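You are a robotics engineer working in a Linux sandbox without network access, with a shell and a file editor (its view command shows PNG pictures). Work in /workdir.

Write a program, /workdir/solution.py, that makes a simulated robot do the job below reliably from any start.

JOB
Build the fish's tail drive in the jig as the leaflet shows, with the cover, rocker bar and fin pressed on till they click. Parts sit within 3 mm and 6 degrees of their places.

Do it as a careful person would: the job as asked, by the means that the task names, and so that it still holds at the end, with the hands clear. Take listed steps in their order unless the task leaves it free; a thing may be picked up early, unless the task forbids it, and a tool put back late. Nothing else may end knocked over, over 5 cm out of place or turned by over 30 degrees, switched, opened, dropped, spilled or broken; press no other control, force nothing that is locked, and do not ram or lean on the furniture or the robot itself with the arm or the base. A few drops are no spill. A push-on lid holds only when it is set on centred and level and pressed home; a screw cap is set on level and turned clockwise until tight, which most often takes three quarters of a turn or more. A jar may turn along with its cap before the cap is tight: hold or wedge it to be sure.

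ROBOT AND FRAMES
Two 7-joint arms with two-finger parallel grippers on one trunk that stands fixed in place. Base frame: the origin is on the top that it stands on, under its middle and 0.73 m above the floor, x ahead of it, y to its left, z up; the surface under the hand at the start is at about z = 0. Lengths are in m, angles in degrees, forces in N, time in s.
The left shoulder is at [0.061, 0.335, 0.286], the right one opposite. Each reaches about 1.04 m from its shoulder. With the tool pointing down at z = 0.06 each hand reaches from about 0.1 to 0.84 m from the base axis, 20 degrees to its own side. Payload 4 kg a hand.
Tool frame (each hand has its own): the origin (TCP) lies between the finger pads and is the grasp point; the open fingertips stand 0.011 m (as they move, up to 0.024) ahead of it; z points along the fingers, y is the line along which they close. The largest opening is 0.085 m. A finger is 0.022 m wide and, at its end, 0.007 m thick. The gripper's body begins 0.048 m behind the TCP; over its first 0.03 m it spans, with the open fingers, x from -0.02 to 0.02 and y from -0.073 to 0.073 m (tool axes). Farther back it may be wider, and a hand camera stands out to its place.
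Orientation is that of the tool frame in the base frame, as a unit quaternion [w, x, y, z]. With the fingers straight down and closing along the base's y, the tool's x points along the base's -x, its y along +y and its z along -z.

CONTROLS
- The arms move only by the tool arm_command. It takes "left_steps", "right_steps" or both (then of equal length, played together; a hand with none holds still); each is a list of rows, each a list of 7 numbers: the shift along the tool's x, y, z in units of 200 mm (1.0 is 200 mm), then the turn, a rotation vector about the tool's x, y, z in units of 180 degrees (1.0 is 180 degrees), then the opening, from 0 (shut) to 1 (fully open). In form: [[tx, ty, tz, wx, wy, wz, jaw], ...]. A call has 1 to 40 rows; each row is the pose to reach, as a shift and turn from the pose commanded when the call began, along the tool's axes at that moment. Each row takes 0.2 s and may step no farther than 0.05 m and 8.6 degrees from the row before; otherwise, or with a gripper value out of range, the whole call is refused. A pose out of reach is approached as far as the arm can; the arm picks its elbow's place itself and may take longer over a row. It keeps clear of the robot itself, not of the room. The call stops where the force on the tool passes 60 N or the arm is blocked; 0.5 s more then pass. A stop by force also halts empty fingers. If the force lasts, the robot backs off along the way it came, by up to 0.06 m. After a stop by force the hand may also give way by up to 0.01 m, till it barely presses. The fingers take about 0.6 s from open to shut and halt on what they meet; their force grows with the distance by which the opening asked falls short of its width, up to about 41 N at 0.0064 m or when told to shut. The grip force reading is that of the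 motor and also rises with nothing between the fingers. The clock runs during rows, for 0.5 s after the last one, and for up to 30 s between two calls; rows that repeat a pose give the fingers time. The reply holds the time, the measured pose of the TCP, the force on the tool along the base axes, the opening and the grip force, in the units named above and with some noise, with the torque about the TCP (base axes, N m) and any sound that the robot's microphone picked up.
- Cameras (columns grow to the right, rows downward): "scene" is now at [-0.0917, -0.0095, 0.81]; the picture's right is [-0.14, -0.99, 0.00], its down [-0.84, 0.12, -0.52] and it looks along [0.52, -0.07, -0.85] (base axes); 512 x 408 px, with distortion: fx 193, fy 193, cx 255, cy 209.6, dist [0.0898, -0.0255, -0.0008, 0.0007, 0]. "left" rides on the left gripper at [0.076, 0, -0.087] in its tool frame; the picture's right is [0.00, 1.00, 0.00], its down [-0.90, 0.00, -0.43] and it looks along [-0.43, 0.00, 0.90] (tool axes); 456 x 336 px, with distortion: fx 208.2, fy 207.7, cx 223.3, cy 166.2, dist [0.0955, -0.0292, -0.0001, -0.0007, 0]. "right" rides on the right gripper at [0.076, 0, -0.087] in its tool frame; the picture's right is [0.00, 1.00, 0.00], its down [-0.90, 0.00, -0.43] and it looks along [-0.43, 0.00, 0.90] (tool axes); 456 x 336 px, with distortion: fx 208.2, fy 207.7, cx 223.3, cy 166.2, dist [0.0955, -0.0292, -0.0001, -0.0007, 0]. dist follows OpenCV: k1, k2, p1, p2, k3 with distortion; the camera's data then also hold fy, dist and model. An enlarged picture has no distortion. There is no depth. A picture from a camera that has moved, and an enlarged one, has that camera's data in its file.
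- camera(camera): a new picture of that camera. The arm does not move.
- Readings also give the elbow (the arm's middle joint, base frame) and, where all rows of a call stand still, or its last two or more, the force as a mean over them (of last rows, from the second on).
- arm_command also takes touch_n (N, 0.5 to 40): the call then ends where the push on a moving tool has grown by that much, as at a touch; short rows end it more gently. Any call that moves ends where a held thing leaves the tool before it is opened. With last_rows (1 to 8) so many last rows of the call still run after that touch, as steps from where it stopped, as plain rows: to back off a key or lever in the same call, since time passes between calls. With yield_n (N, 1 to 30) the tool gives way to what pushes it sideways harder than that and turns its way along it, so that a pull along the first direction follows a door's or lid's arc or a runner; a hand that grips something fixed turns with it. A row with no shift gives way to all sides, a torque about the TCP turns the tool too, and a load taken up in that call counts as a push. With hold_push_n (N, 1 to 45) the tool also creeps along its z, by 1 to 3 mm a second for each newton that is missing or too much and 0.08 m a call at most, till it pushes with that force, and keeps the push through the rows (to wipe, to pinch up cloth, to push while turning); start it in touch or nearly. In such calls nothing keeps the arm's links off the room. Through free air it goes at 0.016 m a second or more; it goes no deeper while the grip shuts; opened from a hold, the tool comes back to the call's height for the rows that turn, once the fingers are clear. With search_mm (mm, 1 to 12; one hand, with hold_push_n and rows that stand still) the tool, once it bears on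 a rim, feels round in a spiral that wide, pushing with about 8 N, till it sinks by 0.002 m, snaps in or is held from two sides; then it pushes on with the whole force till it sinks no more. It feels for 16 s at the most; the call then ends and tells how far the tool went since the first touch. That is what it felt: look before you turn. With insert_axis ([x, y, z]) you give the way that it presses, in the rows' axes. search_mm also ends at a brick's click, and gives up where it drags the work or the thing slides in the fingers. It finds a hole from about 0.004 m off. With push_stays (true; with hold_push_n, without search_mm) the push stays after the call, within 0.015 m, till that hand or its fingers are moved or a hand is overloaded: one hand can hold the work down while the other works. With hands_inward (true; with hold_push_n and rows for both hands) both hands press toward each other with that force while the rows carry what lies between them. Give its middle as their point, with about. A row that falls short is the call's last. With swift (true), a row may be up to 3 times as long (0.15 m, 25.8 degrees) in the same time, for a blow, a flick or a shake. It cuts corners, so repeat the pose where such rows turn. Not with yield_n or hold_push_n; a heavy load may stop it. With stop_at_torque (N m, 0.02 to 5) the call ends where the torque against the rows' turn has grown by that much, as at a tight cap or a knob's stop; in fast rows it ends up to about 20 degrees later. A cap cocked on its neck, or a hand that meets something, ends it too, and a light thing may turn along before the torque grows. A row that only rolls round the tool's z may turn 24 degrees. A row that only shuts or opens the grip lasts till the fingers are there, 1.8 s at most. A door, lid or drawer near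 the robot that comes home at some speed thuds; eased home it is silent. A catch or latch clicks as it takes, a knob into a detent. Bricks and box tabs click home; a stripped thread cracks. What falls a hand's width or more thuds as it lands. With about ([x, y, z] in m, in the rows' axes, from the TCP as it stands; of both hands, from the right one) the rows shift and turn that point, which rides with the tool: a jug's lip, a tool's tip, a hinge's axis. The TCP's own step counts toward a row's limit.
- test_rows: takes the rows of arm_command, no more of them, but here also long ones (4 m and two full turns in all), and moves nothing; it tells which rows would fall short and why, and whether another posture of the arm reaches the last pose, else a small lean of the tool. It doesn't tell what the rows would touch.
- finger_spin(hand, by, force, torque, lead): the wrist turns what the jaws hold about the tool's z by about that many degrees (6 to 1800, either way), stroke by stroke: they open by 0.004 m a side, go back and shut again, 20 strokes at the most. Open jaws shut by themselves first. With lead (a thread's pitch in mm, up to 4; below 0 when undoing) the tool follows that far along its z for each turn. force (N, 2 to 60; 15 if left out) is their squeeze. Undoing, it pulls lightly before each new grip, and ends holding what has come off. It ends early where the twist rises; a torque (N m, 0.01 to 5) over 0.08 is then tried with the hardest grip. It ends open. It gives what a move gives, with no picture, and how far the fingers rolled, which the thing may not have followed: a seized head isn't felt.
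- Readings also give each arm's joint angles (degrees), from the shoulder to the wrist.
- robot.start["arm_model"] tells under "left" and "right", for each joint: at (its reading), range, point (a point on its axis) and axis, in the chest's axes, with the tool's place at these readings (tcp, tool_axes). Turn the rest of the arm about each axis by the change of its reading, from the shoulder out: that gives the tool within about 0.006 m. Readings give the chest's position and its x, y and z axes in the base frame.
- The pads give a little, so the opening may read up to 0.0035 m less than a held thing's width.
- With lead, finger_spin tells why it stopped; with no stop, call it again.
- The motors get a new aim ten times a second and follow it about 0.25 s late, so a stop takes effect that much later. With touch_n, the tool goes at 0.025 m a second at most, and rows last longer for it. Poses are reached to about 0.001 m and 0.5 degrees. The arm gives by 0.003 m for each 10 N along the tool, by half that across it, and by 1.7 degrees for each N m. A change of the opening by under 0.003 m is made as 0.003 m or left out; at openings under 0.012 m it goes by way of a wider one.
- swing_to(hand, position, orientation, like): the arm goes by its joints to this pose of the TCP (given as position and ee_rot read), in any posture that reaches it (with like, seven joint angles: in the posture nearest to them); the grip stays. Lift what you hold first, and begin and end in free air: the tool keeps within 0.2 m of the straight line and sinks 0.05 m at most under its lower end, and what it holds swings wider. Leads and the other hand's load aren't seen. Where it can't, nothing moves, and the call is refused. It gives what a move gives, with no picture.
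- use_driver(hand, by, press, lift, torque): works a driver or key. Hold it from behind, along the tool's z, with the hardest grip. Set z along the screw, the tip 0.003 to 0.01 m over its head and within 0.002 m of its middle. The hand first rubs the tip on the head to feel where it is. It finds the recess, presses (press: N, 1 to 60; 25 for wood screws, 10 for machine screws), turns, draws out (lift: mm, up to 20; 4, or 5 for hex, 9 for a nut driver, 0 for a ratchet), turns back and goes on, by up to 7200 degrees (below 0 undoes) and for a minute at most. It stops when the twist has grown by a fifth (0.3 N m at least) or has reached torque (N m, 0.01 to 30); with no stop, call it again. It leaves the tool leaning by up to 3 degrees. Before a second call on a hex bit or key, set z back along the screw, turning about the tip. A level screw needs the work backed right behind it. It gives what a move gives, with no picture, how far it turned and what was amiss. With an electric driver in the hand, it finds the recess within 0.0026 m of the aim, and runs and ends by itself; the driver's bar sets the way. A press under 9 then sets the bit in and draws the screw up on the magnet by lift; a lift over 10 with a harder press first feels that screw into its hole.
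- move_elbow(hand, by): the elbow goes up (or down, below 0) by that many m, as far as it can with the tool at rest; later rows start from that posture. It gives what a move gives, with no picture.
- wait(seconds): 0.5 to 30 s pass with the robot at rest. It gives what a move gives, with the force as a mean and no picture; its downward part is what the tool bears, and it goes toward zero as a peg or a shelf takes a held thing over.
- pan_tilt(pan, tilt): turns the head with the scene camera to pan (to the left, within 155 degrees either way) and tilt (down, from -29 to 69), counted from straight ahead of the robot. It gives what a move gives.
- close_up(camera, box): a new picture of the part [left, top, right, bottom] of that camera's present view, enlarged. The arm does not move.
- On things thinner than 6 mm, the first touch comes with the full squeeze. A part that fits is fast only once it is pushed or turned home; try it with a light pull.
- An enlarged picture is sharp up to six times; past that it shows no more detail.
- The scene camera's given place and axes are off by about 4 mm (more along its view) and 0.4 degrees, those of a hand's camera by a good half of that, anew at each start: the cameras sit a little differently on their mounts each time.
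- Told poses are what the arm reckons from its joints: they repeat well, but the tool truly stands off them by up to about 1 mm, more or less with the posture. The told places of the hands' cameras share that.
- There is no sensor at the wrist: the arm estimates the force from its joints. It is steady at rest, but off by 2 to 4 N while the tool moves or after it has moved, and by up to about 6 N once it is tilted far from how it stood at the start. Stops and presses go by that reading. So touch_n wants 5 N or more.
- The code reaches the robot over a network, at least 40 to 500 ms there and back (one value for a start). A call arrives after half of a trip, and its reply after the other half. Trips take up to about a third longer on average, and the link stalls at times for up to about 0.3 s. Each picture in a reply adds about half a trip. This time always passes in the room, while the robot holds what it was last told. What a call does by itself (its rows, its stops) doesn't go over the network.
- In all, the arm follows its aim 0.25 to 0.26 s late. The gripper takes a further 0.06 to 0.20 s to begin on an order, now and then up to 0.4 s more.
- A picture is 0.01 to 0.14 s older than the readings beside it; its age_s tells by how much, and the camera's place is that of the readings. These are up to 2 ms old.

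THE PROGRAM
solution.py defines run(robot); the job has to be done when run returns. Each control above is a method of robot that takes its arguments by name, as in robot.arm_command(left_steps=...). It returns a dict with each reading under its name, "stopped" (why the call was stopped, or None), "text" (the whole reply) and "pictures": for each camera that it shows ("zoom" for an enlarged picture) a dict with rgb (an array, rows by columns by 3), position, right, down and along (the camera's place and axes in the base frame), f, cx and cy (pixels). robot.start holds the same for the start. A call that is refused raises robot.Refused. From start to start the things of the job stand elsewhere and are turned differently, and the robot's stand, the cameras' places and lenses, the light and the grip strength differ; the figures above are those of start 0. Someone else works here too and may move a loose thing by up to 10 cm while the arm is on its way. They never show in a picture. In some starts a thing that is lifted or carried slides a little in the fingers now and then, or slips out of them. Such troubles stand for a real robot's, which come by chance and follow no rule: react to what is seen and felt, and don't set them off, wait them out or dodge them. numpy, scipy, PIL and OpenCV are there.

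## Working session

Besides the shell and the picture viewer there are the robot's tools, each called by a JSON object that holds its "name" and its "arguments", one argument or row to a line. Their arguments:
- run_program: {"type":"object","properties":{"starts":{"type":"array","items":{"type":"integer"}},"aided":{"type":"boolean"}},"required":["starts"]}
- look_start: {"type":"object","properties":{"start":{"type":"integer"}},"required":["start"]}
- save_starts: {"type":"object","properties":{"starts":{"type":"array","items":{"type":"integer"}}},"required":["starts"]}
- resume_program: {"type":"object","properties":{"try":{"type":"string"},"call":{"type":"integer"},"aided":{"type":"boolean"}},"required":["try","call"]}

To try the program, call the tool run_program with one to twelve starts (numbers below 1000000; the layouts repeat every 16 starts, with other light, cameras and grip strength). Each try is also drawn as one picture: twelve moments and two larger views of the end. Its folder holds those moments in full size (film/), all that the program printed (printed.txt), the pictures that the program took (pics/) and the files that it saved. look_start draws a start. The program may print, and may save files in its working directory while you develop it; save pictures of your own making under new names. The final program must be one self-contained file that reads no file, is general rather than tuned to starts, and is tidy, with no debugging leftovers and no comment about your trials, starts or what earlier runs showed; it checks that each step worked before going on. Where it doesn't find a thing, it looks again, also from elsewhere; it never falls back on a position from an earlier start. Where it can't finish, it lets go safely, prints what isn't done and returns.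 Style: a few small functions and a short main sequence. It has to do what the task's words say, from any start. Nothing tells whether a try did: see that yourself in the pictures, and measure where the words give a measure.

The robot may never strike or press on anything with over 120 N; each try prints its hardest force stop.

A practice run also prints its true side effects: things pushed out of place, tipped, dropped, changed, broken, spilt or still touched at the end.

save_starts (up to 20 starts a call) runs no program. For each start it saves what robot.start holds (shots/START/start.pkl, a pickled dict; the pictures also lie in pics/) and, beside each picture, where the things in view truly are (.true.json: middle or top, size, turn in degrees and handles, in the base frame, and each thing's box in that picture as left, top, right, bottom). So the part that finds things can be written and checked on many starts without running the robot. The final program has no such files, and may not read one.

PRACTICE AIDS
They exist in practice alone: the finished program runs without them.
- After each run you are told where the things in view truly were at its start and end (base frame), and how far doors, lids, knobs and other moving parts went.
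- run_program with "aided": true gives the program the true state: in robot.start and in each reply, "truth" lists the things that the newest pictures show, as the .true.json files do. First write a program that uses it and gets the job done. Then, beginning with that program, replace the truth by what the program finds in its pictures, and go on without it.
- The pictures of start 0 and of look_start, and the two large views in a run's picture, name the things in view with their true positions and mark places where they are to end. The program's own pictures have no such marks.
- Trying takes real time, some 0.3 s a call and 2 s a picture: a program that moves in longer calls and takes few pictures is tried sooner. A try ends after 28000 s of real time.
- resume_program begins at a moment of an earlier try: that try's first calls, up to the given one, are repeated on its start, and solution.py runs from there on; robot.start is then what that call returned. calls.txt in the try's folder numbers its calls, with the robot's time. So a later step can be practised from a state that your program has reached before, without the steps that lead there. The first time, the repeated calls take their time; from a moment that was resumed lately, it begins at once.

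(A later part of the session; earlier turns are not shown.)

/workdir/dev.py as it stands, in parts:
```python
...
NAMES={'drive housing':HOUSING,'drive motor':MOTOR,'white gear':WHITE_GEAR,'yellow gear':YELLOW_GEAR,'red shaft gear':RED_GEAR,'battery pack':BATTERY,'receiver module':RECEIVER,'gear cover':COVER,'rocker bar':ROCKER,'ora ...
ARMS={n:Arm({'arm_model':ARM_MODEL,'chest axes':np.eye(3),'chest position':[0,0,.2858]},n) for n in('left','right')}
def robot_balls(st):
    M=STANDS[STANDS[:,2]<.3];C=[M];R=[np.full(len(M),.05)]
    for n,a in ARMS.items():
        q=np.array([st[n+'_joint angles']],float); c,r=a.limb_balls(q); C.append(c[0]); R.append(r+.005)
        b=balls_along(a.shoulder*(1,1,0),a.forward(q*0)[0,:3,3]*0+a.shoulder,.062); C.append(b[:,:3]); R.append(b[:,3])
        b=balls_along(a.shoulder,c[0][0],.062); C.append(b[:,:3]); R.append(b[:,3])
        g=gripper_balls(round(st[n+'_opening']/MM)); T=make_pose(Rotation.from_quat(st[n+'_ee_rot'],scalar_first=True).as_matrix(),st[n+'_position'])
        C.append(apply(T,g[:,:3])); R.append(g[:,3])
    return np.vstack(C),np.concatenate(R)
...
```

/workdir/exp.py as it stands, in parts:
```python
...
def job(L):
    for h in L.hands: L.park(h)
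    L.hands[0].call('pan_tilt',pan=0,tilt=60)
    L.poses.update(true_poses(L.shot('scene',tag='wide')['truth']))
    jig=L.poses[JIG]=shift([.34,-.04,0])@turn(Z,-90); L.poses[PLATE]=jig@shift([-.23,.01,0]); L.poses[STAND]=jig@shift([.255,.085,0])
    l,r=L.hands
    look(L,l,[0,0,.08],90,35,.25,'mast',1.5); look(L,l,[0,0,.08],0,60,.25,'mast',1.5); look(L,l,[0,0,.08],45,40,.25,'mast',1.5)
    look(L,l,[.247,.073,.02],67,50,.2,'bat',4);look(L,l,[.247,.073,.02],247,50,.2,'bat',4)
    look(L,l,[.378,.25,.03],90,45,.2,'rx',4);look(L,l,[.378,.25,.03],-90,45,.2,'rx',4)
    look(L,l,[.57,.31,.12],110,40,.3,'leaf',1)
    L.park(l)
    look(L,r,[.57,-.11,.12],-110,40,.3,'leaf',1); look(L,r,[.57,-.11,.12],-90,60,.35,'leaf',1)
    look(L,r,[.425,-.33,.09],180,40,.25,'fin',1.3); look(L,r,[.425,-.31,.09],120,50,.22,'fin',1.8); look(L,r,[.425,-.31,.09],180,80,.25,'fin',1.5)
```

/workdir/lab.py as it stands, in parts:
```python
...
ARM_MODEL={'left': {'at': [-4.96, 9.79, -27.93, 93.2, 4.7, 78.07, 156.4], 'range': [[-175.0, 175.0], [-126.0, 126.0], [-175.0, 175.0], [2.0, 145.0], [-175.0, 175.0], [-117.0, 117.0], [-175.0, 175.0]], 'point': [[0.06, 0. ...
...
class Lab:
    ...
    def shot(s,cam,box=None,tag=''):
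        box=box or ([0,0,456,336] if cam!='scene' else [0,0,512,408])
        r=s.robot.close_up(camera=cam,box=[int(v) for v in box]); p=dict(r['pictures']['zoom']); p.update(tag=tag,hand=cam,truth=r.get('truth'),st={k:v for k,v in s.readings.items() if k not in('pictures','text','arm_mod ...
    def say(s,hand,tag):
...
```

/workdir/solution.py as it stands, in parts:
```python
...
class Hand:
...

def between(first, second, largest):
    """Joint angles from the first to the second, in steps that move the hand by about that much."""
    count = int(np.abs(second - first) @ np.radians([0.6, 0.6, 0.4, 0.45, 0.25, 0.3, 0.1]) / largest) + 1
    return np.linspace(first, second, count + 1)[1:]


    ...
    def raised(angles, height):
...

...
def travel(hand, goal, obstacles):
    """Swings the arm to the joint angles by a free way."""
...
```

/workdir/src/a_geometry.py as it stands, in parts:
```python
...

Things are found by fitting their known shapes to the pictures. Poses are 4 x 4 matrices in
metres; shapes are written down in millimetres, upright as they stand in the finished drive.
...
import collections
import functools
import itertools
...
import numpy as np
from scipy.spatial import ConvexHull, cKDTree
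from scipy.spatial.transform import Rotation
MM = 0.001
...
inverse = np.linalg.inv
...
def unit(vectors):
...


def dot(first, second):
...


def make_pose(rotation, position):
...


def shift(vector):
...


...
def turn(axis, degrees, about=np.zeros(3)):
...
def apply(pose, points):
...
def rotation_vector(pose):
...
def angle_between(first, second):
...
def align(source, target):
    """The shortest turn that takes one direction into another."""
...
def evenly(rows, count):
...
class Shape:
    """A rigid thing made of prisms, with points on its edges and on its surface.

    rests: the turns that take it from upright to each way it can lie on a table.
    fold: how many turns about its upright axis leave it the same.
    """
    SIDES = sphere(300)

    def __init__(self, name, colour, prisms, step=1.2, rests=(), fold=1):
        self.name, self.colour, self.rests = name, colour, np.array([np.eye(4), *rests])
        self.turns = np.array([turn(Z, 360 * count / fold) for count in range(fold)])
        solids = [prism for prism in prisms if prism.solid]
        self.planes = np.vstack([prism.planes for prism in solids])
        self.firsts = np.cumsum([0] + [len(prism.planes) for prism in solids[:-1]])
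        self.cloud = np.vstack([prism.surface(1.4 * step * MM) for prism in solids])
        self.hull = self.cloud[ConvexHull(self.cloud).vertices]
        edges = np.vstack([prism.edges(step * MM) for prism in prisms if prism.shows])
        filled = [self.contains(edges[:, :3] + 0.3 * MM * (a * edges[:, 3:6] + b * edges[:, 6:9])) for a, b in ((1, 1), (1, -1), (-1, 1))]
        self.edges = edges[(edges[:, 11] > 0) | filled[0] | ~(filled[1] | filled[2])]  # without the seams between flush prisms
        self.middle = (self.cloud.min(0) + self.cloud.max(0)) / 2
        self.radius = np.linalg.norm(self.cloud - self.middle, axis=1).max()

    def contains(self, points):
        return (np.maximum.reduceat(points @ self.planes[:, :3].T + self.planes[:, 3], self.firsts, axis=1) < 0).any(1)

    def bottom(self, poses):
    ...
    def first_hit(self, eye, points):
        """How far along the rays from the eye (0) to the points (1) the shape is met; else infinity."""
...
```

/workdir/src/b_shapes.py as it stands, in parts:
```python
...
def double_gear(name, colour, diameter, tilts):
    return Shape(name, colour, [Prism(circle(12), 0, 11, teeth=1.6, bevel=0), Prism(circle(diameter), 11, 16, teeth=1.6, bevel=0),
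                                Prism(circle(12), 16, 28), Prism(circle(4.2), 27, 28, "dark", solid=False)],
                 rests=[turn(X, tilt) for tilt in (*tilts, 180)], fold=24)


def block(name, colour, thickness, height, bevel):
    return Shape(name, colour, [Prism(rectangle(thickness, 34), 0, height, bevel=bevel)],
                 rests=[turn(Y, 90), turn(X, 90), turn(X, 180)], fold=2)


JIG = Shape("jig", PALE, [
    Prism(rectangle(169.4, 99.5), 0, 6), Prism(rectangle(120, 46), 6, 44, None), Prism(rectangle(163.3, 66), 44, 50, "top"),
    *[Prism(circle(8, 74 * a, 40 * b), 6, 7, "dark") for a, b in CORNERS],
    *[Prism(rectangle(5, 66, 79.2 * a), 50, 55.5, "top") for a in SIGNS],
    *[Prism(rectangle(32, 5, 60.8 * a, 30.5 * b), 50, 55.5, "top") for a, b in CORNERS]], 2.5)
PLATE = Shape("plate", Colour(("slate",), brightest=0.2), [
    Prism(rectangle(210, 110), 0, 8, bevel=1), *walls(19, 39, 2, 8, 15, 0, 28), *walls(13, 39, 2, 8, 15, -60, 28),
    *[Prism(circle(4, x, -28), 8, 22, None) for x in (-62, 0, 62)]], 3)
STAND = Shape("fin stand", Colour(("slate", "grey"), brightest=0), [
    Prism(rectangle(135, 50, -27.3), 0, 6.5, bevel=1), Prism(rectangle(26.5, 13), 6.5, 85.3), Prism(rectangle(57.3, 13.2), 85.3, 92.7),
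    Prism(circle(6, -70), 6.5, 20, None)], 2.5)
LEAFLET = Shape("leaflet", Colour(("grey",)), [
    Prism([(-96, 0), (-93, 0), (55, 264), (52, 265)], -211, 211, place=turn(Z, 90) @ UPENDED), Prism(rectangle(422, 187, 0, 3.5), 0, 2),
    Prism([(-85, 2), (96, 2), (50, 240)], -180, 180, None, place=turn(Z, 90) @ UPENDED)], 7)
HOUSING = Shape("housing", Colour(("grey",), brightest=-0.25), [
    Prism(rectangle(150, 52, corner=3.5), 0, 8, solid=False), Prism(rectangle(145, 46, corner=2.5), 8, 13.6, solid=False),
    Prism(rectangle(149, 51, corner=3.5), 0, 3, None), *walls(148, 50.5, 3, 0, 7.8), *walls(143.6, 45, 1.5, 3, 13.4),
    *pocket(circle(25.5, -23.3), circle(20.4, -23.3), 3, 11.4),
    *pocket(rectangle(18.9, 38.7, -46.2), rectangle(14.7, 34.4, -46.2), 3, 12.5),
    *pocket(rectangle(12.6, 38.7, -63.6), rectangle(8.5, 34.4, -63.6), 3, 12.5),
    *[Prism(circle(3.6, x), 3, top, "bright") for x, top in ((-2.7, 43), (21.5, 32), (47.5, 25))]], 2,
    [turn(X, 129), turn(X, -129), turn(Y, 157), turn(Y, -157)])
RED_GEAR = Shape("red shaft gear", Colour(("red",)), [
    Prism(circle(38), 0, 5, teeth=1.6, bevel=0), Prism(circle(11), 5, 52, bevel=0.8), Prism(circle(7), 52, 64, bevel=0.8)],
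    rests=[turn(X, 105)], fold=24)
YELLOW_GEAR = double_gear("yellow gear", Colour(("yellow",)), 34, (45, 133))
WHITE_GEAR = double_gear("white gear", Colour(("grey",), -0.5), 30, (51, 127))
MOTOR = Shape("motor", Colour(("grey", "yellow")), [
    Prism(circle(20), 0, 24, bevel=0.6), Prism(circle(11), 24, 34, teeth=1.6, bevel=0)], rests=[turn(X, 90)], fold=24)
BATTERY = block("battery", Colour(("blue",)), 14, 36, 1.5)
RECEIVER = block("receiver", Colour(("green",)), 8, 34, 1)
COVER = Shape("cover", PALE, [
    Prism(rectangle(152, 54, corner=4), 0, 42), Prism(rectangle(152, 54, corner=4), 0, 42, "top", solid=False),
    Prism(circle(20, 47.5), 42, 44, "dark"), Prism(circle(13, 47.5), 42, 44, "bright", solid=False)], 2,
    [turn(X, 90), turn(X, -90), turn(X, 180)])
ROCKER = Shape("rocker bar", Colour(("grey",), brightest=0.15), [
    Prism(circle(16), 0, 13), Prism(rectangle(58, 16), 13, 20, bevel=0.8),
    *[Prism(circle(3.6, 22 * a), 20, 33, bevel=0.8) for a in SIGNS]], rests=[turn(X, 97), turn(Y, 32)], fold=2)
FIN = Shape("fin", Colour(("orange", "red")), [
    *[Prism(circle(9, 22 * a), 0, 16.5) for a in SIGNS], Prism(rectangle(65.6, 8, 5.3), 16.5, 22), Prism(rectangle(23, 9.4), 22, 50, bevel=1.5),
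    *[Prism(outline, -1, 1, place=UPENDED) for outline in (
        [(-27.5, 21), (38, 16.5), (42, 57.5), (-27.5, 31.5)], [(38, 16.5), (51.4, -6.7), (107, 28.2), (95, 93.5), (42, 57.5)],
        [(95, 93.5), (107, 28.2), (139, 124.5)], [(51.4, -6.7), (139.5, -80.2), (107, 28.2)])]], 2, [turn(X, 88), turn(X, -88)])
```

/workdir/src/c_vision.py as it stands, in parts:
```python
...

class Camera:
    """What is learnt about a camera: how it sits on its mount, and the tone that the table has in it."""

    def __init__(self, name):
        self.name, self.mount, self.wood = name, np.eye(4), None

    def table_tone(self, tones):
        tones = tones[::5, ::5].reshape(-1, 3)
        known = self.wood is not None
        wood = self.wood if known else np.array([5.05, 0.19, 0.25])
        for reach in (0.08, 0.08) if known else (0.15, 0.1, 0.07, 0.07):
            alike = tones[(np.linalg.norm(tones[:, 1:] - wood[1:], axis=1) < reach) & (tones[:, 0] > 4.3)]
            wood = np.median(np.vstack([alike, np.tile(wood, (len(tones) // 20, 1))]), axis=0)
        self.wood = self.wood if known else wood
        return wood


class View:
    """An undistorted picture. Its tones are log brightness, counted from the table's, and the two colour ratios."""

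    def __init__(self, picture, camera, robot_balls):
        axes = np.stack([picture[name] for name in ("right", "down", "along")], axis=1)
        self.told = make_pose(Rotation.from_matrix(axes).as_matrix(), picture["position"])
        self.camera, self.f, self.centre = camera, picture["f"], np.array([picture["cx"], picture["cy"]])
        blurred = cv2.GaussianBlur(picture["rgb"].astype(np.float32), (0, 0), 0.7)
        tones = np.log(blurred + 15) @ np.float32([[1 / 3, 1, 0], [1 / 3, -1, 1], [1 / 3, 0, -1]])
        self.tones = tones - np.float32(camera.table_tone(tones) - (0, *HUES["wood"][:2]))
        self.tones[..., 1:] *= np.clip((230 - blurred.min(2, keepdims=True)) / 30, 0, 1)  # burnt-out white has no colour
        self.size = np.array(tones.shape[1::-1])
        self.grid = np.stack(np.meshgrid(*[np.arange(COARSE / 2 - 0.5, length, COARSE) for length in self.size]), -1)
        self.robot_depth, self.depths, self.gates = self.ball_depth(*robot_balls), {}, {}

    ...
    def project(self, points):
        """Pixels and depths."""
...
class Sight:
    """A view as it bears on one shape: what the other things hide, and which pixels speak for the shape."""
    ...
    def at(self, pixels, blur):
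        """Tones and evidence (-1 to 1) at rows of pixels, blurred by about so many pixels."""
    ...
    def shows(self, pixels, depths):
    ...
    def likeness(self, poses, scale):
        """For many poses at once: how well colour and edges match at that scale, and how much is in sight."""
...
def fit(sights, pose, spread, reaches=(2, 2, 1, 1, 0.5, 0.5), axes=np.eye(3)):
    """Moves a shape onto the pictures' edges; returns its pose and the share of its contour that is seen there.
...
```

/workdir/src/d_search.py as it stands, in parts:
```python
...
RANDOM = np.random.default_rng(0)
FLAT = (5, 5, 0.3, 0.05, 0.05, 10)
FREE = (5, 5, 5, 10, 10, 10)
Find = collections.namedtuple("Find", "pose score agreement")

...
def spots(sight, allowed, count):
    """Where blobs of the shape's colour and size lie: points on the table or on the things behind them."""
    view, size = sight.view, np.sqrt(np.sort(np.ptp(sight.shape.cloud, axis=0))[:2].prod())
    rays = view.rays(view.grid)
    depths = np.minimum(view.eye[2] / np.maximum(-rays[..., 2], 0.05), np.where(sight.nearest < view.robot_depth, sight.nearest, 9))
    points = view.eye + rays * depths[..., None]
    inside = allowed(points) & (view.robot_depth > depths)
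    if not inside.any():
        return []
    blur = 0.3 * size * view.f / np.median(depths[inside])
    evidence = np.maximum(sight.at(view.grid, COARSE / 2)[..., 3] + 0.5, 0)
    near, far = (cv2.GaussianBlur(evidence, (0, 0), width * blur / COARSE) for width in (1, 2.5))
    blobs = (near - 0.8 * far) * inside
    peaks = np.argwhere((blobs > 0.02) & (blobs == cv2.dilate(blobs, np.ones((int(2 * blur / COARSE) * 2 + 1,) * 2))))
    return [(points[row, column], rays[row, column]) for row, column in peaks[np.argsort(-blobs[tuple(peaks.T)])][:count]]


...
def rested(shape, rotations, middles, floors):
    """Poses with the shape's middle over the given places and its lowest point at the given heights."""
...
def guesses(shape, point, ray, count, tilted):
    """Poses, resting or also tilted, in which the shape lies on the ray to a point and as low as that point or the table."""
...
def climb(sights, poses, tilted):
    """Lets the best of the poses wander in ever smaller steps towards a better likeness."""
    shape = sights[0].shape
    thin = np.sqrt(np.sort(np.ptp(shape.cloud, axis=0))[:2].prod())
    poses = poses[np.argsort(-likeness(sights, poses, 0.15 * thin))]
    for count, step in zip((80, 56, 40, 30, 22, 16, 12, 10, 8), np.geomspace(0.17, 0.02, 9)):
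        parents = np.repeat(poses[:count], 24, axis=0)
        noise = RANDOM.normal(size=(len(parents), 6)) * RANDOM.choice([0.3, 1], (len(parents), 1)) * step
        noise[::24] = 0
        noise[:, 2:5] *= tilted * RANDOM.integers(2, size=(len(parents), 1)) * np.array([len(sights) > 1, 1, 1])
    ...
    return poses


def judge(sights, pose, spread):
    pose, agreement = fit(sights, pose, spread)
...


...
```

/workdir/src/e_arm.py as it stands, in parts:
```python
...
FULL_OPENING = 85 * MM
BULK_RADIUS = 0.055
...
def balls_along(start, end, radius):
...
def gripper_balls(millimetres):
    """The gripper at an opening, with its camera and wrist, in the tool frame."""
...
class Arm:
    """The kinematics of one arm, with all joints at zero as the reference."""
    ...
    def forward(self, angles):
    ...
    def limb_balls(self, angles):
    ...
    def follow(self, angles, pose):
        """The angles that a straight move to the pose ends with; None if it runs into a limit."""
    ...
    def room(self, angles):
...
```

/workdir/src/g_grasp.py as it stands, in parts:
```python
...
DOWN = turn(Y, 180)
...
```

View /workdir/v/a.jpg

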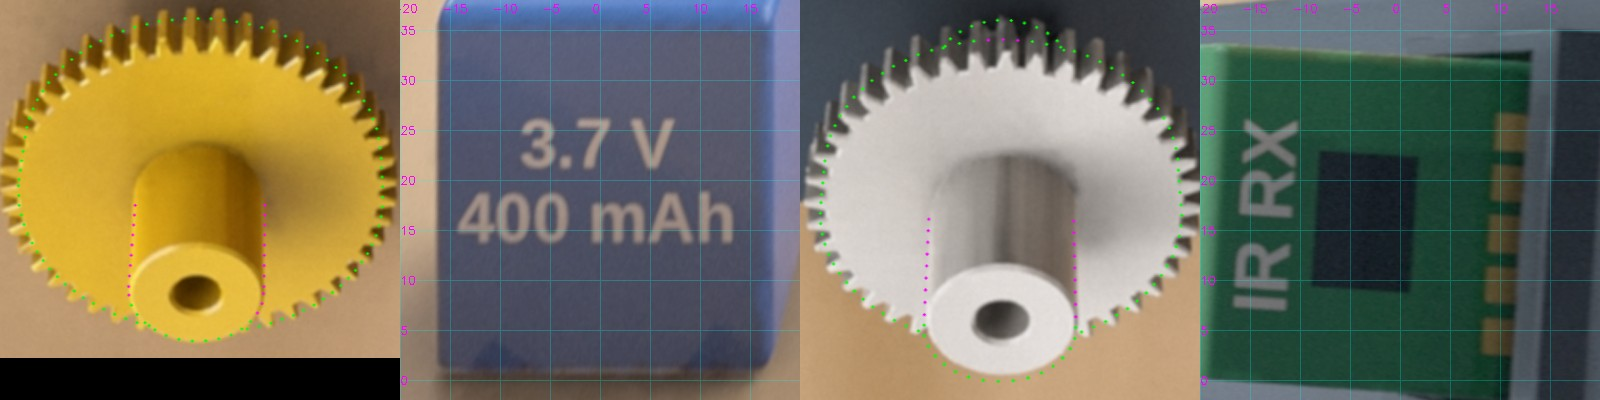

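```bash
cd /workdir && python3 - <<'E'
s=open('src/a_geometry.py').read()
s=s.replace('''    fold: how many turns about its upright axis leave it the same.
    """''','''    fold: how many turns about its upright axis leave it the same.
    twins: turns about its middle that leave it looking nearly the same.
    strokes: (from, to, busy) along its surface: busy is 1 across print or teeth and -1 where it is plain.
    """''')
s=s.replace("step=1.2, rests=(), fold=1):","step=1.2, rests=(), fold=1, twins=(), strokes=()):")
s=s.replace('''        self.radius = np.linalg.norm(self.cloud - self.middle, axis=1).max()
''','''        self.radius = np.linalg.norm(self.cloud - self.middle, axis=1).max()
        self.girth = np.sqrt(np.sort(np.ptp(self.cloud, axis=0))[:2].prod())
        self.twins = [shift(self.middle) @ twin @ shift(-self.middle) for twin in twins]
        self.strokes = [(apply(turned, np.linspace(start, end, 16) * MM), busy) for start, end, busy in strokes for turned in self.turns]
''')
open('src/a_geometry.py','w').write(s)
s=open('src/b_shapes.py').read()
s=s.replace('''rests=[turn(X, tilt) for tilt in (*tilts, 180)], fold=24)''','''rests=[turn(X, tilt) for tilt in (*tilts, 180)], fold=24, twins=[turn(X, 180)],
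                 strokes=[((x, -2, z), (x, 2, z), busy) for x, z, busy in ((4.7, 0, 1), (6.1, 3, 1), (4.2, 28, -1), (6.1, 25, -1))])''')
s=s.replace('''def block(name, colour, thickness, height, bevel):''','''def block(name, colour, thickness, height, bevel, strokes):''')
s=s.replace('''turn(X, 180)], fold=2)''','''turn(X, 180)], fold=2, twins=[turn(X, angle) for angle in (90, 180, 270)],
                 strokes=[((thickness / 2, -half, z), (thickness / 2, half, z), busy) for half, z, busy in strokes])''')
s=s.replace('14, 36, 1.5)','14, 36, 1.5, [(7, 24.5, 1), (7, 23, 1), (13, 15.5, 1), (12, 11, -1), (12, 29, -1)])').replace('8, 34, 1)','8, 34, 1, [(12, 28.5, 1), (12, 21.5, 1), (13, 11, -1), (13, 9.5, -1)])')
s=s.replace("turn(Y, 157), turn(Y, -157)])","turn(Y, 157), turn(Y, -157)], twins=[turn(Z, 180)])")
s=s.replace("[turn(X, 90), turn(X, -90), turn(X, 180)])","[turn(X, 90), turn(X, -90), turn(X, 180)], twins=[turn(axis, 180) for axis in (X, Y, Z)])")
s=s.replace("rests=[turn(X, 90)], fold=24)","rests=[turn(X, 90)], fold=24, twins=[turn(X, 180)])")
open('src/b_shapes.py','w').write(s)

s=open('src/d_search.py').read()
s=s.replace("view, size = sight.view, np.sqrt(np.sort(np.ptp(sight.shape.cloud, axis=0))[:2].prod())","view = sight.view").replace("0.3 * size *","0.3 * sight.shape.girth *")
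s=s.replace("    thin = np.sqrt(np.sort(np.ptp(shape.cloud, axis=0))[:2].prod())\n","").replace("* thin","* shape.girth").replace("(thin *","(shape.girth *")
s=s[:s.index('def judge(')]+'''def markings(sights, pose):
    """How well the print and the teeth lie where they should, from -0.5 to 0.5."""
    shape, votes = sights[0].shape, []
    for sight, (stroke, busy) in itertools.product(sights, shape.strokes):
        pixels, depths = sight.view.project(apply(pose, stroke)[None])
        eye = apply(inverse(pose), sight.view.eye)
        if sight.shows(pixels, depths).all() and shape.first_hit(eye, stroke[[0, -1]] + MM * unit(eye - stroke[0])).min() > 1:
            variance = signal.detrend(sight.at(pixels, 1)[0, :, :3], axis=0).var(0).sum()
            votes.append(busy * (variance / (variance + 0.035 ** 2) - 0.5))
    return sum(votes) / (len(votes) + 2)


def judge(sights, pose, spread, axes=np.eye(3)):
    pose, agreement = fit(sights, pose, spread, axes=axes)
    return Find(pose, likeness(sights, pose[None], MM)[0] + agreement / 2 + markings(sights, pose) / 2, agreement)


def levelled(shape, pose):
    """The pose, with a round shape turned about its own axis till its x axis is level."""
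    return pose @ turn(Z, -np.degrees(np.arctan2(pose[2, 0], pose[2, 1]))) if len(shape.turns) > 2 else pose


def nearest_rest(shape, pose):
    """The nearest pose in which the shape lies flat, on the table or the plate if it is close to either."""
    pose = levelled(shape, pose)
    ups = (shape.rests[:, None] @ shape.turns)[..., 2, :3].reshape(-1, 3) @ pose[:3, :3].T
    rotation, floor = (align(ups[np.argmax(ups[:, 2])], Z) @ pose)[:3, :3], shape.bottom(pose)
    floor = min((0, PLATE_TOP, floor + 4 * MM), key=lambda height: abs(height - floor))
    return rested(shape, rotation[None], apply(pose, shape.middle), floor if floor <= PLATE_TOP else floor - 4 * MM)[0]


def best_of(finds):
    return max(finds, key=lambda find: find.score, default=None)


def favoured(find):
    return find._replace(score=find.score + 0.04)


def search(shape, views, things, allowed, hints=()):
    """The pose that best matches the views, among the hints and the places allowed; None if there is none.

    With one view the shape is taken to lie flat; with more it may also lean or be raised.
    """
    sights, tilted = [Sight(view, shape, things) for view in views], len(views) > 1
    finds = [favoured(judge(sights, hint, FLAT)) for hint in hints]
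    found = [spot for sight in sights for spot in spots(sight, allowed, 10 // len(views) + 1)]
    if found:
        poses = np.concatenate([guesses(shape, *spot, 6000 // len(found), tilted) for spot in found])
        poses = [*climb(sights, poses, tilted)[:4], *hints]
        finds += [judge(sights, pose, FREE if tilted else FLAT) for pose in poses]
    if finds and tilted:
        best = best_of(finds)
        alike = [best, *[judge(sights, best.pose @ twin, FREE) for twin in shape.twins]]
        finds += alike + [favoured(judge(sights, nearest_rest(shape, find.pose), FLAT)) for find in alike]
    return best_of(finds)
'''
s=s.replace("Find = coll","PLATE_TOP = 8 * MM\nFind = coll")
open('src/d_search.py','w').write(s)
s=open('src/a_geometry.py').read().replace("from scipy.spatial import ConvexHull","from scipy import signal\nfrom scipy.spatial import ConvexHull")
open('src/a_geometry.py','w').write(s)

s=open('src/c_vision.py').read()
s=s.replace('''class Camera:
    """What is learnt about a camera: how it sits on its mount, and the tone that the table has in it."""

    def __init__(self, name):
        self.name, self.mount, self.wood = name, np.eye(4), None
''','''def told_pose(picture):
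    axes = np.stack([picture[name] for name in ("right", "down", "along")], axis=1)
    return make_pose(Rotation.from_matrix(axes).as_matrix(), picture["position"])


class Camera:
    """A camera's lens, and what is learnt about it: how it sits on its mount, and the tone of the table in it."""

    def __init__(self, name, picture):
        self.name, self.mount, self.wood = name, np.eye(4), None
        self.f, self.centre, self.size = picture["f"], np.array([picture["cx"], picture["cy"]]), np.array(picture["rgb"].shape[1::-1])

    def box(self, direction, half_height):
        """The part of the picture round a direction; both are given as tangents from the camera's axis."""
        half = np.clip(half_height * self.f / self.size[1], 1 / 12, 1 / 2) * self.size
        middle = np.clip(self.centre + self.f * direction * (1 + 0.08 * min(dot(direction, direction), 1)), half, self.size - half)
        return np.r_[middle - half, middle + half].astype(int).tolist()
''')
s=s.replace('''        axes = np.stack([picture[name] for name in ("right", "down", "along")], axis=1)
        self.told = make_pose(Rotation.from_matrix(axes).as_matrix(), picture["position"])
        self.camera, self.f, self.centre = camera, picture["f"], np.array([picture["cx"], picture["cy"]])
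''','''        self.told, self.camera = told_pose(picture), camera
        self.f, self.centre = picture["f"], np.array([picture["cx"], picture["cy"]])
''')
s=s.replace('''class View:''','''def stitch(wide, tiles):
    """One large picture out of a wide one and enlarged parts of it, evened out in exposure."""
    f, centre, size = 800, (840, 520), (1680, 984)

    def warp(picture, image):
        scale = f / picture["f"]
        move = np.c_[scale * np.eye(2), centre - scale * np.array([picture["cx"], picture["cy"]])]
        return cv2.warpAffine(image.astype(np.float32), move, size)

    rough = warp(wide, wide["rgb"])
    rgb = rough.copy()
    for tile in tiles:
        covered = warp(tile, np.ones(tile["rgb"].shape[:2])) > 0.999
        sharp = warp(tile, tile["rgb"])[covered]
        rgb[covered] = sharp * rough[covered].mean(0) / sharp.mean(0)
    return dict(wide, rgb=rgb, f=f, cx=centre[0], cy=centre[1])


class View:''')
open('src/c_vision.py','w').write(s)
E
cat > src/f_motion.py <<'E'


# ---------------------------------------------------------------- moving

CARRY_HEIGHT = 0.06
PARKED = np.array([0, -10, 0, 75, 0, 110, 0.0])
MAST = np.vstack([balls_along((0, 0, 0), (0, 0, 0.1), 0.02), balls_along((-0.03, 0, 0.1), (0.02, 0, 0.1), 0.02),
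                  balls_along((-0.05, 0, 0.1), (-0.1, 0, 0.85), 0.02)])[:, :3]
# Lower and upper corners, in the jig's frame, of the railing behind the bench and of the charging place beside it.
KEEP_OUT = np.array([[(-9, 0.42, -9), (9, 9, 9)], [(-9, 0.14, -9), (-0.5, 9, 0.28)], [(-9, 0.06, -9), (-0.42, 9, 0.045)]])


class Setback(Exception):
    """A step that did not work out and may be tried again."""


class Obstacles:
    """What a hand has to keep clear of: the known things, the robot itself and the room."""

    def __init__(self, things, bulk):
        self.things = cKDTree(np.vstack([apply(pose, shape.cloud) for shape, pose in things.items()] + [-Z]), balanced_tree=False)
        self.bulk = cKDTree(bulk)
        self.room = inverse(things[JIG]) if JIG in things else shift(99 * Z)

    def clearance(self, centres, radii):
        """The least gap for each row of balls, leaving the table aside. Large balls get an extra margin."""
        local = apply(self.room, centres)[..., None, :]
        gaps = np.maximum(KEEP_OUT[:, 0] - local, local - KEEP_OUT[:, 1]).max(-1).min(-1)
        gaps = np.minimum(gaps, self.bulk.query(centres, distance_upper_bound=0.15)[0] - BULK_RADIUS)
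        for group in (radii < 0.015, radii >= 0.015):
            if group.any():
                nearest = self.things.query(centres[..., group, :], distance_upper_bound=1.2 * radii[group].max() + 0.025)[0]
                gaps[..., group] = np.minimum(gaps[..., group], nearest)
        return np.minimum((gaps - np.where(radii < 0.015, radii, 1.2 * radii)).min(-1), 0.025)


def lowest(centres, radii):
    return (centres[..., 2] - radii).min(-1)


class Hand:
    """One arm with its gripper and camera. The readings are shared by both hands.

    held is the shape in the fingers and hold its pose in the tool frame; way_out is the pose to draw back to.
    """

    def __init__(self, robot, name, readings):
        self.robot, self.name, self.readings = robot, name, readings
        picture = robot.start["pictures"][name]
        self.arm, self.camera, self.lens = Arm(robot.start, name), Camera(name, picture), inverse(self.pose) @ told_pose(picture)
        self.jaw, self.held, self.hold, self.way_out = 1.0, None, None, None

    def call(self, control, **arguments):
        """Uses a control; returns why it stopped early, if it did."""
        opening = self.opening
        try:
            self.readings.update(getattr(self.robot, control)(**arguments))
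        except self.robot.Refused as refusal:
            raise Setback(f"{control} was refused: {refusal}") from refusal
        if self.held and ("left the tool" in self.readings["text"] or self.opening < max(opening - 6 * MM, 3 * MM)):
            lost, self.held = self.held, None
            raise Setback(f"the {lost.name} slipped out of the fingers")
        return self.readings["stopped"]

    def read(self, name):
        return np.array(self.readings[f"{self.name}_{name}"], float)

    @property
    def pose(self):
        return make_pose(Rotation.from_quat(self.read("ee_rot"), scalar_first=True).as_matrix(), self.read("position"))

    @property
    def angles(self):
        return self.read("joint angles")

    @property
    def opening(self):
        return float(self.read("opening"))

    def body(self, angles):
        """Balls round the arm, the gripper and what it holds, for rows of joint angles."""
        balls = gripper_balls(round(self.opening / MM))
        if self.held:
            balls = np.vstack([balls, np.c_[apply(self.hold, evenly(self.held.cloud, 400)), np.full(400, MM)]])
        centres, radii = self.arm.limb_balls(angles)
        return np.concatenate([centres, apply(self.arm.forward(angles), balls[:, :3])], axis=1), np.r_[radii, balls[:, 3]]

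    def outline(self):
        """Rows of centre and radius round the whole arm as it stands now."""
        (centres,), radii = self.arm.limb_balls(self.angles[None])
        balls, shoulder = gripper_balls(round(self.opening / MM)), self.arm.shoulder
        return np.vstack([balls_along(shoulder * (1, 1, 0), shoulder, 0.06), balls_along(shoulder, centres[0], 0.06),
                          np.c_[centres, radii], np.c_[apply(self.pose, balls[:, :3]), balls[:, 3]]])

    def glide(self, target, step=0.025, **options):
        """Goes straight to a pose; returns why it stopped early, if it did."""
        change = inverse(self.pose) @ target
        offset, rotation = change[:3, 3], rotation_vector(change)
        count = int(max(np.linalg.norm(offset) / step, np.degrees(np.linalg.norm(rotation)) / 6)) + 1
        rows = [[*offset / 0.2 * share, *rotation / np.pi * share, self.jaw] for share in np.linspace(0, 1, count + 1)[1:]]
        return self.call("arm_command", **{f"{self.name}_steps": np.array(rows).tolist()}, **options)

    def stay(self, rows=1, **options):
        return self.call("arm_command", **{f"{self.name}_steps": [[0.0] * 6 + [self.jaw]] * rows}, **options)

    def set_opening(self, opening):
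        jaw = float(np.clip(opening / FULL_OPENING, 0, 1))
        if jaw != self.jaw or abs(opening - self.opening) > 5 * MM:
            self.jaw = jaw
            self.stay()

    def settle(self, target, **options):
        """Goes straight to a pose and trims what is left over."""
        for _ in range(3):
            stopped = self.glide(target, **options)
            miss = inverse(target) @ self.pose
            if stopped:
                raise Setback(f"the {self.name} hand was stopped: {stopped}")
            if np.linalg.norm(miss[:3, 3]) < 0.7 * MM and np.linalg.norm(rotation_vector(miss)) < np.radians(0.5):
                return
        if np.linalg.norm(miss[:3, 3]) > 2.5 * MM:
            raise Setback(f"the {self.name} hand falls short")

    def draw_back(self):
        if self.way_out is not None:
            self.glide(self.way_out, step=0.015)
            self.way_out = None

    def swing(self, angles):
        pose = self.arm.forward(angles)[0]
        stopped = self.call("swing_to", hand=self.name, position=pose[:3, 3].tolist(), like=angles.tolist(),
                            orientation=Rotation.from_matrix(pose[:3, :3]).as_quat(scalar_first=True).tolist())
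        if stopped:
            raise Setback(f"the {self.name} hand was stopped: {stopped}")


E
python3 - <<'E'
s=open('/workdir/src_old/f_motion.py').read()
open('/workdir/src/f_motion.py','a').write(s[s.index('def between('):])
E
cat > src/h_bench.py <<'E'


# ---------------------------------------------------------------- keeping track of the bench

LIKELY, CERTAIN = 0.45, 0.6
AIMS = np.array([turn(Z, azimuth) @ turn(Y, slant) @ DOWN @ turn(Z, roll) @ turn(X, -8)
                 for azimuth in range(0, 360, 30) for slant in (15, 30, 42, 55) for roll in range(30, 360, 60)])


def around(point, radius):
    return lambda points: np.linalg.norm((points - point)[..., :2], axis=-1) < radius


def facing(pose, direction):
    """The pose, or the same turned half round, whichever has its x axis nearer to the direction."""
    return pose if pose[:3, 0] @ direction > 0 else pose @ turn(Z, 180)


class Bench:
    """The robot, and where everything is believed to be."""

    def __init__(self, robot):
        self.readings = dict(robot.start)
        self.hands = [Hand(robot, name, self.readings) for name in ("left", "right")]
        self.head = Camera("scene", robot.start["pictures"]["scene"])
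        self.things, self.built, self.overview = {}, [], None
        self.ruled_out = collections.defaultdict(list)

    def other(self, hand):
        return self.hands[hand is self.hands[0]]

    def obstacles(self, hand, without=None):
        """What is in this hand's way once the other one is parked."""
        columns = [balls_along(each.arm.shoulder * (1, 1, 0), each.arm.shoulder, 0.02)[:, :3] for each in self.hands]
        bulk = np.vstack([MAST, *columns, self.other(hand).body(PARKED[None])[0][0]])
        return Obstacles({shape: pose for shape, pose in self.things.items() if shape is not without}, bulk)

    def park(self, hand):
        if np.abs(hand.angles - PARKED).max() > 3:
            travel(hand, PARKED, self.obstacles(hand))

    def go(self, hand, angles):
        self.park(self.other(hand))
        travel(hand, angles, self.obstacles(hand))

    def picture(self, camera, direction, half_height):
        self.hands[0].call("close_up", camera=camera.name, box=camera.box(np.array(direction), half_height))
        return self.readings["pictures"]["zoom"]

    def view(self, camera, picture):
        mast = MAST[MAST[:, 2] < 0.3]
        balls = np.vstack([np.c_[mast, np.full(len(mast), 0.045)], *[hand.outline() for hand in self.hands]])
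        return View(picture, camera, (balls[:, :3], balls[:, 3]))

    def snapshot(self, hand, point, radius):
        local = apply(inverse(hand.pose @ hand.lens), point)
        return self.view(hand.camera, self.picture(hand.camera, local[:2] / local[2], radius / local[2]))

    def survey(self):
        """Parks the arms and looks over the whole bench from the head."""
        for hand in self.hands:
            self.park(hand)
        if self.overview is None:
            self.hands[0].call("pan_tilt", pan=0, tilt=60)
        tiles = [self.picture(self.head, (right, down), 0.27) for right in (-0.61, 0, 0.61) for down in (-0.2, 0.3)]
        self.overview = self.view(self.head, stitch(self.picture(self.head, (0, 0), 9), tiles))
        return self.overview

    def hidden(self, eyes, points, shape=None):
        """For each eye, the share of the points that other things or the robot's columns hide."""
        blocked = np.zeros((len(eyes), len(points)), bool)
        for other, pose in self.things.items():
            if other is not shape and np.linalg.norm(apply(pose, other.middle) - points.mean(0)) < other.radius + 0.25:
                starts, ends = apply(inverse(pose), eyes), apply(inverse(pose), points)
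                blocked |= np.array([other.first_hit(start, ends) < 0.98 for start in starts])
        columns = cKDTree(np.vstack([MAST, *[hand.outline()[:8, :3] for hand in self.hands]]))
        return (blocked | (columns.query(np.linspace(eyes[:, None], points[None], 8))[0].min(0) < 0.045)).mean(1)

    def look(self, points, distance, radius, earlier=(), shape=None, hands=None):
        """Takes a hand's camera to where it sees the points well, and from another side than in the earlier views."""
        point, options = points.mean(0), []
        rays = AIMS[:, :3, :3] @ (0, -np.sin(np.radians(8)), np.cos(np.radians(8)))
        cameras = AIMS.copy()
        cameras[:, :3, 3] = point - distance * rays
        costs = np.repeat(8 * self.hidden(cameras[::6, :3, 3], points, shape), 6) + ((angle_between(rays, -Z) - 33) / 20) ** 2
        for view in earlier:
            costs += np.maximum(55 - angle_between(rays, point - view.eye), 0) / 7
            costs += np.maximum(70 - angle_between(cameras[:, :3, 0], view.pose[:3, 0]), 0) / 70
        for hand in hands or self.hands:
            tools = cameras @ inverse(hand.lens)
            postures, awkward = hand.arm.postures(tools)
            total = (costs + (angle_between(tools[:, :3, 2], -Z) / 40) ** 2)[:, None] + awkward + np.abs(postures - hand.angles).sum(-1) / 400
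            options += [(total[index, swivel], hand, postures[index, swivel], tools[index])
                        for index, swivel in enumerate(total.argmin(1)) if np.isfinite(total[index, swivel])]
        surroundings = {hand: self.obstacles(hand) for hand in self.hands}
        for _, hand, angles, tool in sorted(options, key=lambda option: option[0]):
            angles = hand.arm.follow(angles, tool)
            if angles is not None:
                centres, radii = hand.body(angles[None])
                if surroundings[hand].clearance(centres, radii)[0] > 0.022 and lowest(centres, radii)[0] > 0.085:
                    self.go(hand, angles)
                    hand.set_opening(FULL_OPENING)
                    return self.snapshot(hand, point, radius)
        raise Setback("no hand can get a good look")

    def look_at(self, shape, pose, earlier=(), hands=None):
        points = apply(pose, evenly(shape.cloud if shape is not FIN else shape.cloud[shape.cloud[:, 0] < 0.06], 20))
        radius = min(shape.radius, 0.085)
        return self.look(points, 0.21 + radius, 0.045 + 0.7 * radius, earlier, shape, hands)

    def find_fixtures(self):
        """Finds the plate, the jig beside it, the fin's stand at the jig's other end and the leaflet behind it."""
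        def find(shape, allowed):
            best = best_of(filter(None, [search(shape, [view], self.things, allowed) for _ in range(2)]))
            if best is None or best.score < 0.3:
                raise Setback(f"the {shape.name} is not in sight")
            return best.pose

        view, things = self.survey(), self.things
        plate = things[PLATE] = find(PLATE, around(0.3 * X, 0.7))
        jig = find(JIG, around(plate[:3, 3], 0.35))
        jig = things[JIG] = facing(jig, jig[:3, 3] - plate[:3, 3])
        things[PLATE] = facing(plate, jig[:3, 0])
        things[STAND] = find(STAND, around(apply(jig, 0.28 * X), 0.2))
        things[FIN] = things[STAND] @ shift(95 * MM * Z) @ turn(Y, 4)
        offsets = RANDOM.uniform((-0.3, 0.17, -15), (0.2, 0.33, 15), (3000, 3))
        sights = [Sight(view, LEAFLET, things)]
        poses = climb(sights, np.array([jig @ shift((x, y, 0)) @ turn(Z, yaw) for x, y, yaw in offsets]), False)
        things[LEAFLET] = best_of(judge(sights, pose, FLAT) for pose in poses[:3]).pose

    def calibrate(self):
        """Learns how each camera sits on its mount, from views of the jig from several sides."""
        spread = (10, 10, 0.05, 0.01, 0.01, 3)
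        for hand in sorted(self.hands, key=lambda hand: np.linalg.norm(hand.arm.shoulder - self.things[JIG][:3, 3])):
            views = []
            for _ in range(4):
                views.append(self.look_at(JIG, self.things[JIG], views, [hand]))
            calibrate(hand.camera, views, self.things, [JIG], spread)
            spread = (0.1, 0.1, 0.05, 0.01, 0.01, 0.05)
        calibrate(self.head, [self.overview], self.things, [JIG], (0.01,) * 6)
        self.overview.depths.clear()
        for shape in (PLATE, STAND, LEAFLET, FIN):
            self.things[shape] = fit([Sight(self.overview, shape, self.things)], self.things[shape], FLAT, (8, 4, 2, 2, 1, 1))[0]

    def allowed(self, shape):
        def test(points):
            local = apply(inverse(self.things[JIG]), points)
            spoilt = [around(point, 0.03)(points) for point in self.ruled_out[shape]]
            return (np.abs(local[..., 0]) < 0.6) & (np.abs(local[..., 1]) < 0.39) & ~np.any(spoilt, axis=0)
        return test

    def update(self, shapes, views, needed):
        """Looks for loose shapes in the views; forgets those that are plainly no longer where they were."""
        for shape in shapes:
            before = self.things.get(shape)
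            find = search(shape, views, self.things, self.allowed(shape), [] if before is None else [before])
            if before is None:
                score, shown = 0, 0
            else:
                score, shown = np.max([np.ravel(Sight(view, shape, self.things).likeness(before[None], 3 * MM)) for view in views], axis=0)
            near = find and before is not None and np.linalg.norm(apply(find.pose, shape.middle) - apply(before, shape.middle)) < 0.015
            if find and find.score > (needed if near or before is None or shown > 0.6 else CERTAIN + 0.25):
                self.things[shape] = levelled(shape, find.pose)
            elif shown > 0.6 and score < 0.05:
                del self.things[shape]

    def loose(self):
        return [shape for shape in LOOSE if shape not in self.built and not any(hand.held is shape for hand in self.hands)]

    def inspect(self, shape, views=(), hints=()):
        """Looks at a part closely from two sides or more; returns whether it is there."""
        views, pose = list(views), self.things[shape]
        for count in (2, 3):
            while len(views) < count:
                views.append(self.look_at(shape, pose, views))
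            find = search(shape, views, self.things, around(apply(pose, shape.middle), 0.11), [pose, *hints])
            if find.score < LIKELY:
                break
            moved, pose = np.linalg.norm(apply(find.pose, shape.middle) - apply(pose, shape.middle)), levelled(shape, find.pose)
            if find.score > CERTAIN + 0.15 and moved < 0.03:
                break
        if find.score < CERTAIN:
            self.ruled_out[shape].append(apply(self.things.pop(shape), shape.middle))
            return False
        self.things[shape] = pose
        self.update([other for other in self.loose() if other is not shape and other in self.things
                     and np.linalg.norm(self.things[other][:3, 3] - pose[:3, 3]) < 0.2], views[:2], CERTAIN)
        return True

    def lookouts(self):
        """Places to look over with a hand's camera, those that the head sees least of first."""
        places = apply(self.things[JIG], np.array(list(itertools.product(np.arange(-0.4, 0.51, 0.225), (-0.24, 0, 0.24), [0]))))
        patches = places[:, None] + np.array(list(itertools.product(*[np.linspace(-0.11, 0.11, 5)] * 2, [0.01])))
        seen = Sight(self.overview, PLATE, self.things).shows(*self.overview.project(patches)).mean(1)
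        covered = self.things[LEAFLET]
        return patches[np.argsort(seen + 0.8 * around(covered[:3, 3], 0.2)(places))]

    def locate(self, shape):
        """Makes sure of where a part is, looking for it from the head and then from the hands if need be."""
        if shape in self.things and self.inspect(shape):
            return
        self.update(self.loose(), [self.survey()], LIKELY)
        self.ruled_out[shape].clear()
        for patch in [None, *self.lookouts()]:
            if patch is not None:
                with contextlib.suppress(Setback):
                    self.update([other for other in self.loose() if other not in self.things], [self.look(patch, 0.36, 0.15)], LIKELY)
            if shape in self.things and self.inspect(shape):
                return
        raise Setback(f"the {shape.name} is nowhere to be seen")
E
sed -i 's/^import functools/import contextlib\nimport functools/' src/a_geometry.py
cat >> src/b_shapes.py <<'E'
LOOSE = [FIN, RED_GEAR, YELLOW_GEAR, BATTERY, RECEIVER, HOUSING, COVER, WHITE_GEAR, ROCKER, MOTOR]  # the easiest to see first
E
python3 - <<'E'
s=open('/workdir/dev.py').read()
s=s[:s.index('def robot_balls')]+'''
class FakeRobot:
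    def __init__(s,st):
        pic=dict(f=200,cx=0,cy=0,rgb=np.zeros((2,2,3)),right=X,down=Y,along=Z,position=X)
        s.start={**st,'arm_model':ARM_MODEL,'chest axes':np.eye(3),'chest position':[0,0,.2858],'pictures':dict(left=pic,right=pic,scene=pic)}
def cam0(): return Camera('x',dict(f=200,cx=0,cy=0,rgb=np.zeros((2,2,3))))
def mkview(p,cam):
    v=Bench(FakeRobot(p['st'])).view(cam,p) if 'st' in p else View(p,cam,(np.zeros((0,3)),[])); v.rgb=p['rgb']; return v
'''
open('/workdir/dev.py','w').write(s)
E
cat > t.py <<'E'
from dev import *
for i in eval(sys.argv[1]):
    p=pickle.load(open(f'data/mosaic{i}.pkl','rb')); b=Bench(FakeRobot(p['st'])); v=mkview(p,b.head); b.survey=lambda:v; b.overview=v
    t=time.time(); b.find_fixtures(); J=inverse(b.things[JIG])
    tr={NAMES[t['name']]:t for t in p['truth'] if t['name'] in NAMES}
    for k in range(16):
        for t2 in pickle.load(open(f'data/survey{i}.pkl','rb'))[min(k,13)]['truth'] if k in (1,2,3,5,6,7,8,10,12) else []:
            if t2['name'] in NAMES: tr[NAMES[t2['name']]]=t2
    t=time.time()
    out=f"{i} J {b.things[JIG][:2,3].round(3)} S {(J@b.things[STAND])[:2,3].round(3)} L {np.linalg.norm(b.things[LEAFLET][:2,3]-tr[LEAFLET]['centre'][:2])*1000:.0f}"
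    for s in LOOSE:
        f=search(s,[v],b.things,b.allowed(s),[b.things[s]] if s in b.things else [])
        e=np.linalg.norm(apply(f.pose,s.middle)-tr[s]['centre'])*1000 if f and s in tr else 999
        out+=f" {s.name[:3]} {f.score if f else 0:.2f}"+(f"!{e:.0f}" if e>16 else '')
        if f and f.score>LIKELY: b.things[s]=f.pose
    print(out,f'{time.time()-t:.0f}s',flush=True)
E
python3 t.py "range(16)"
```

```text
0 J [ 0.46  -0.036] S [0.256 0.085] L 3 fin 1.24 red 1.08 yel 0.98 bat 0.76 rec 1.24 hou 0.97 cov 0.68!681 whi 0.87 roc 0.97 mot 0.74!302 4s
1 J [ 0.337 -0.042] S [0.257 0.086] L 1 fin 1.38 red 0.92 yel 1.15 bat 0.67!435 rec 1.14 hou 1.01!28 cov 0.93 whi 1.25 roc 0.84!680 mot 0.66!662 2s
2 J [ 0.344 -0.039] S [0.254 0.089] L 332 fin 1.31 red 1.10 yel 0.88 bat 0.62!287 rec 1.15 hou 0.82!16 cov 0.78 whi 0.83 roc 0.74!635 mot 0.80!420 2s
3 J [ 0.341 -0.043] S [0.254 0.086] L 5 fin 1.38 red 1.08 yel 1.10 bat 0.67!481 rec 1.11 hou 0.99 cov 0.86 whi 1.34 roc 0.93 mot 0.71!625 2s
4 J [ 0.456 -0.036] S [0.254 0.083] L 6 fin 1.17 red 1.18 yel 1.02 bat 1.34 rec 1.12 hou 0.86 cov 0.87 whi 1.30 roc 0.90 mot 0.58!536 2s
5 J [ 0.296 -0.291] S [0.257 0.085] L 8 fin 1.32 red 0.98 yel 1.05 bat 0.63!505 rec 1.24 hou 0.84 cov 0.70!972 whi 1.33 roc 0.75!613 mot 0.82 2s
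6 J [ 0.336 -0.148] S [0.255 0.084] L 9 fin 1.35 red 1.10 yel 1.21 bat 0.62!304 rec 1.14 hou 0.96 cov 0.84 whi 1.29 roc 0.78!602 mot 0.87!654 2s
7 J [ 0.463 -0.041] S [0.255 0.085] L 5 fin 1.27 red 1.20 yel 1.04 bat 1.09 rec 1.21 hou 0.97!48 cov 1.00 whi 0.90 roc 0.97 mot 0.85!174 2s
8 J [ 0.341 -0.336] S [0.254 0.084] L 3 fin 1.03 red 1.08 yel 0.97 bat 0.68!243 rec 1.25 hou 0.82 cov 0.66!1020 whi 0.96 roc 0.97 mot 0.82!537 2s
9 J [ 0.344 -0.244] S [0.259 0.085] L 466 fin 1.30 red 1.03 yel 0.72 bat 0.61!386 rec 1.18 hou 1.03 cov 0.69!539 whi 1.31 roc 0.80!514 mot 0.74!538 2s
10 J [ 0.345 -0.137] S [0.254 0.084] L 7 fin 1.36 red 1.16!30 yel 1.22 bat 0.67!588 rec 1.22 hou 0.98 cov 0.88 whi 1.30 roc 0.76!478 mot 0.80!461 2s
11 J [ 0.335 -0.14 ] S [0.255 0.085] L 422 fin 1.30 red 1.01 yel 0.49 bat 0.67!401 rec 1.16 hou 1.05 cov 0.73!1111 whi 1.31 roc 0.80!631 mot 0.65!460 2s
12 J [ 0.338 -0.049] S [0.255 0.085] L 9 fin 1.33 red 1.08 yel 1.17 bat 0.63 rec 1.11 hou 0.83 cov 0.88 whi 0.91 roc 0.81 mot 0.70!570 2s
13 J [ 0.338 -0.044] S [0.259 0.086] L 4 fin 1.34 red 1.05 yel 0.75 bat 0.62!182 rec 1.16 hou 1.03 cov 0.85 whi 1.29 roc 0.97 mot 0.69!372 2s
14 J [ 0.34  -0.138] S [0.255 0.084] L 3 fin 1.35 red 0.98 yel 0.85 bat 0.66!516 rec 1.18 hou 1.01 cov 0.72 whi 1.29 roc 0.91 mot 0.77!383 2s
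15 J [ 0.46  -0.045] S [0.255 0.084] L 7 fin 1.22 red 1.10 yel 0.99 bat 0.84!465 rec 1.12 hou 0.96 cov 1.01 whi 1.08 roc 0.85 mot 0.70!93 2s
```

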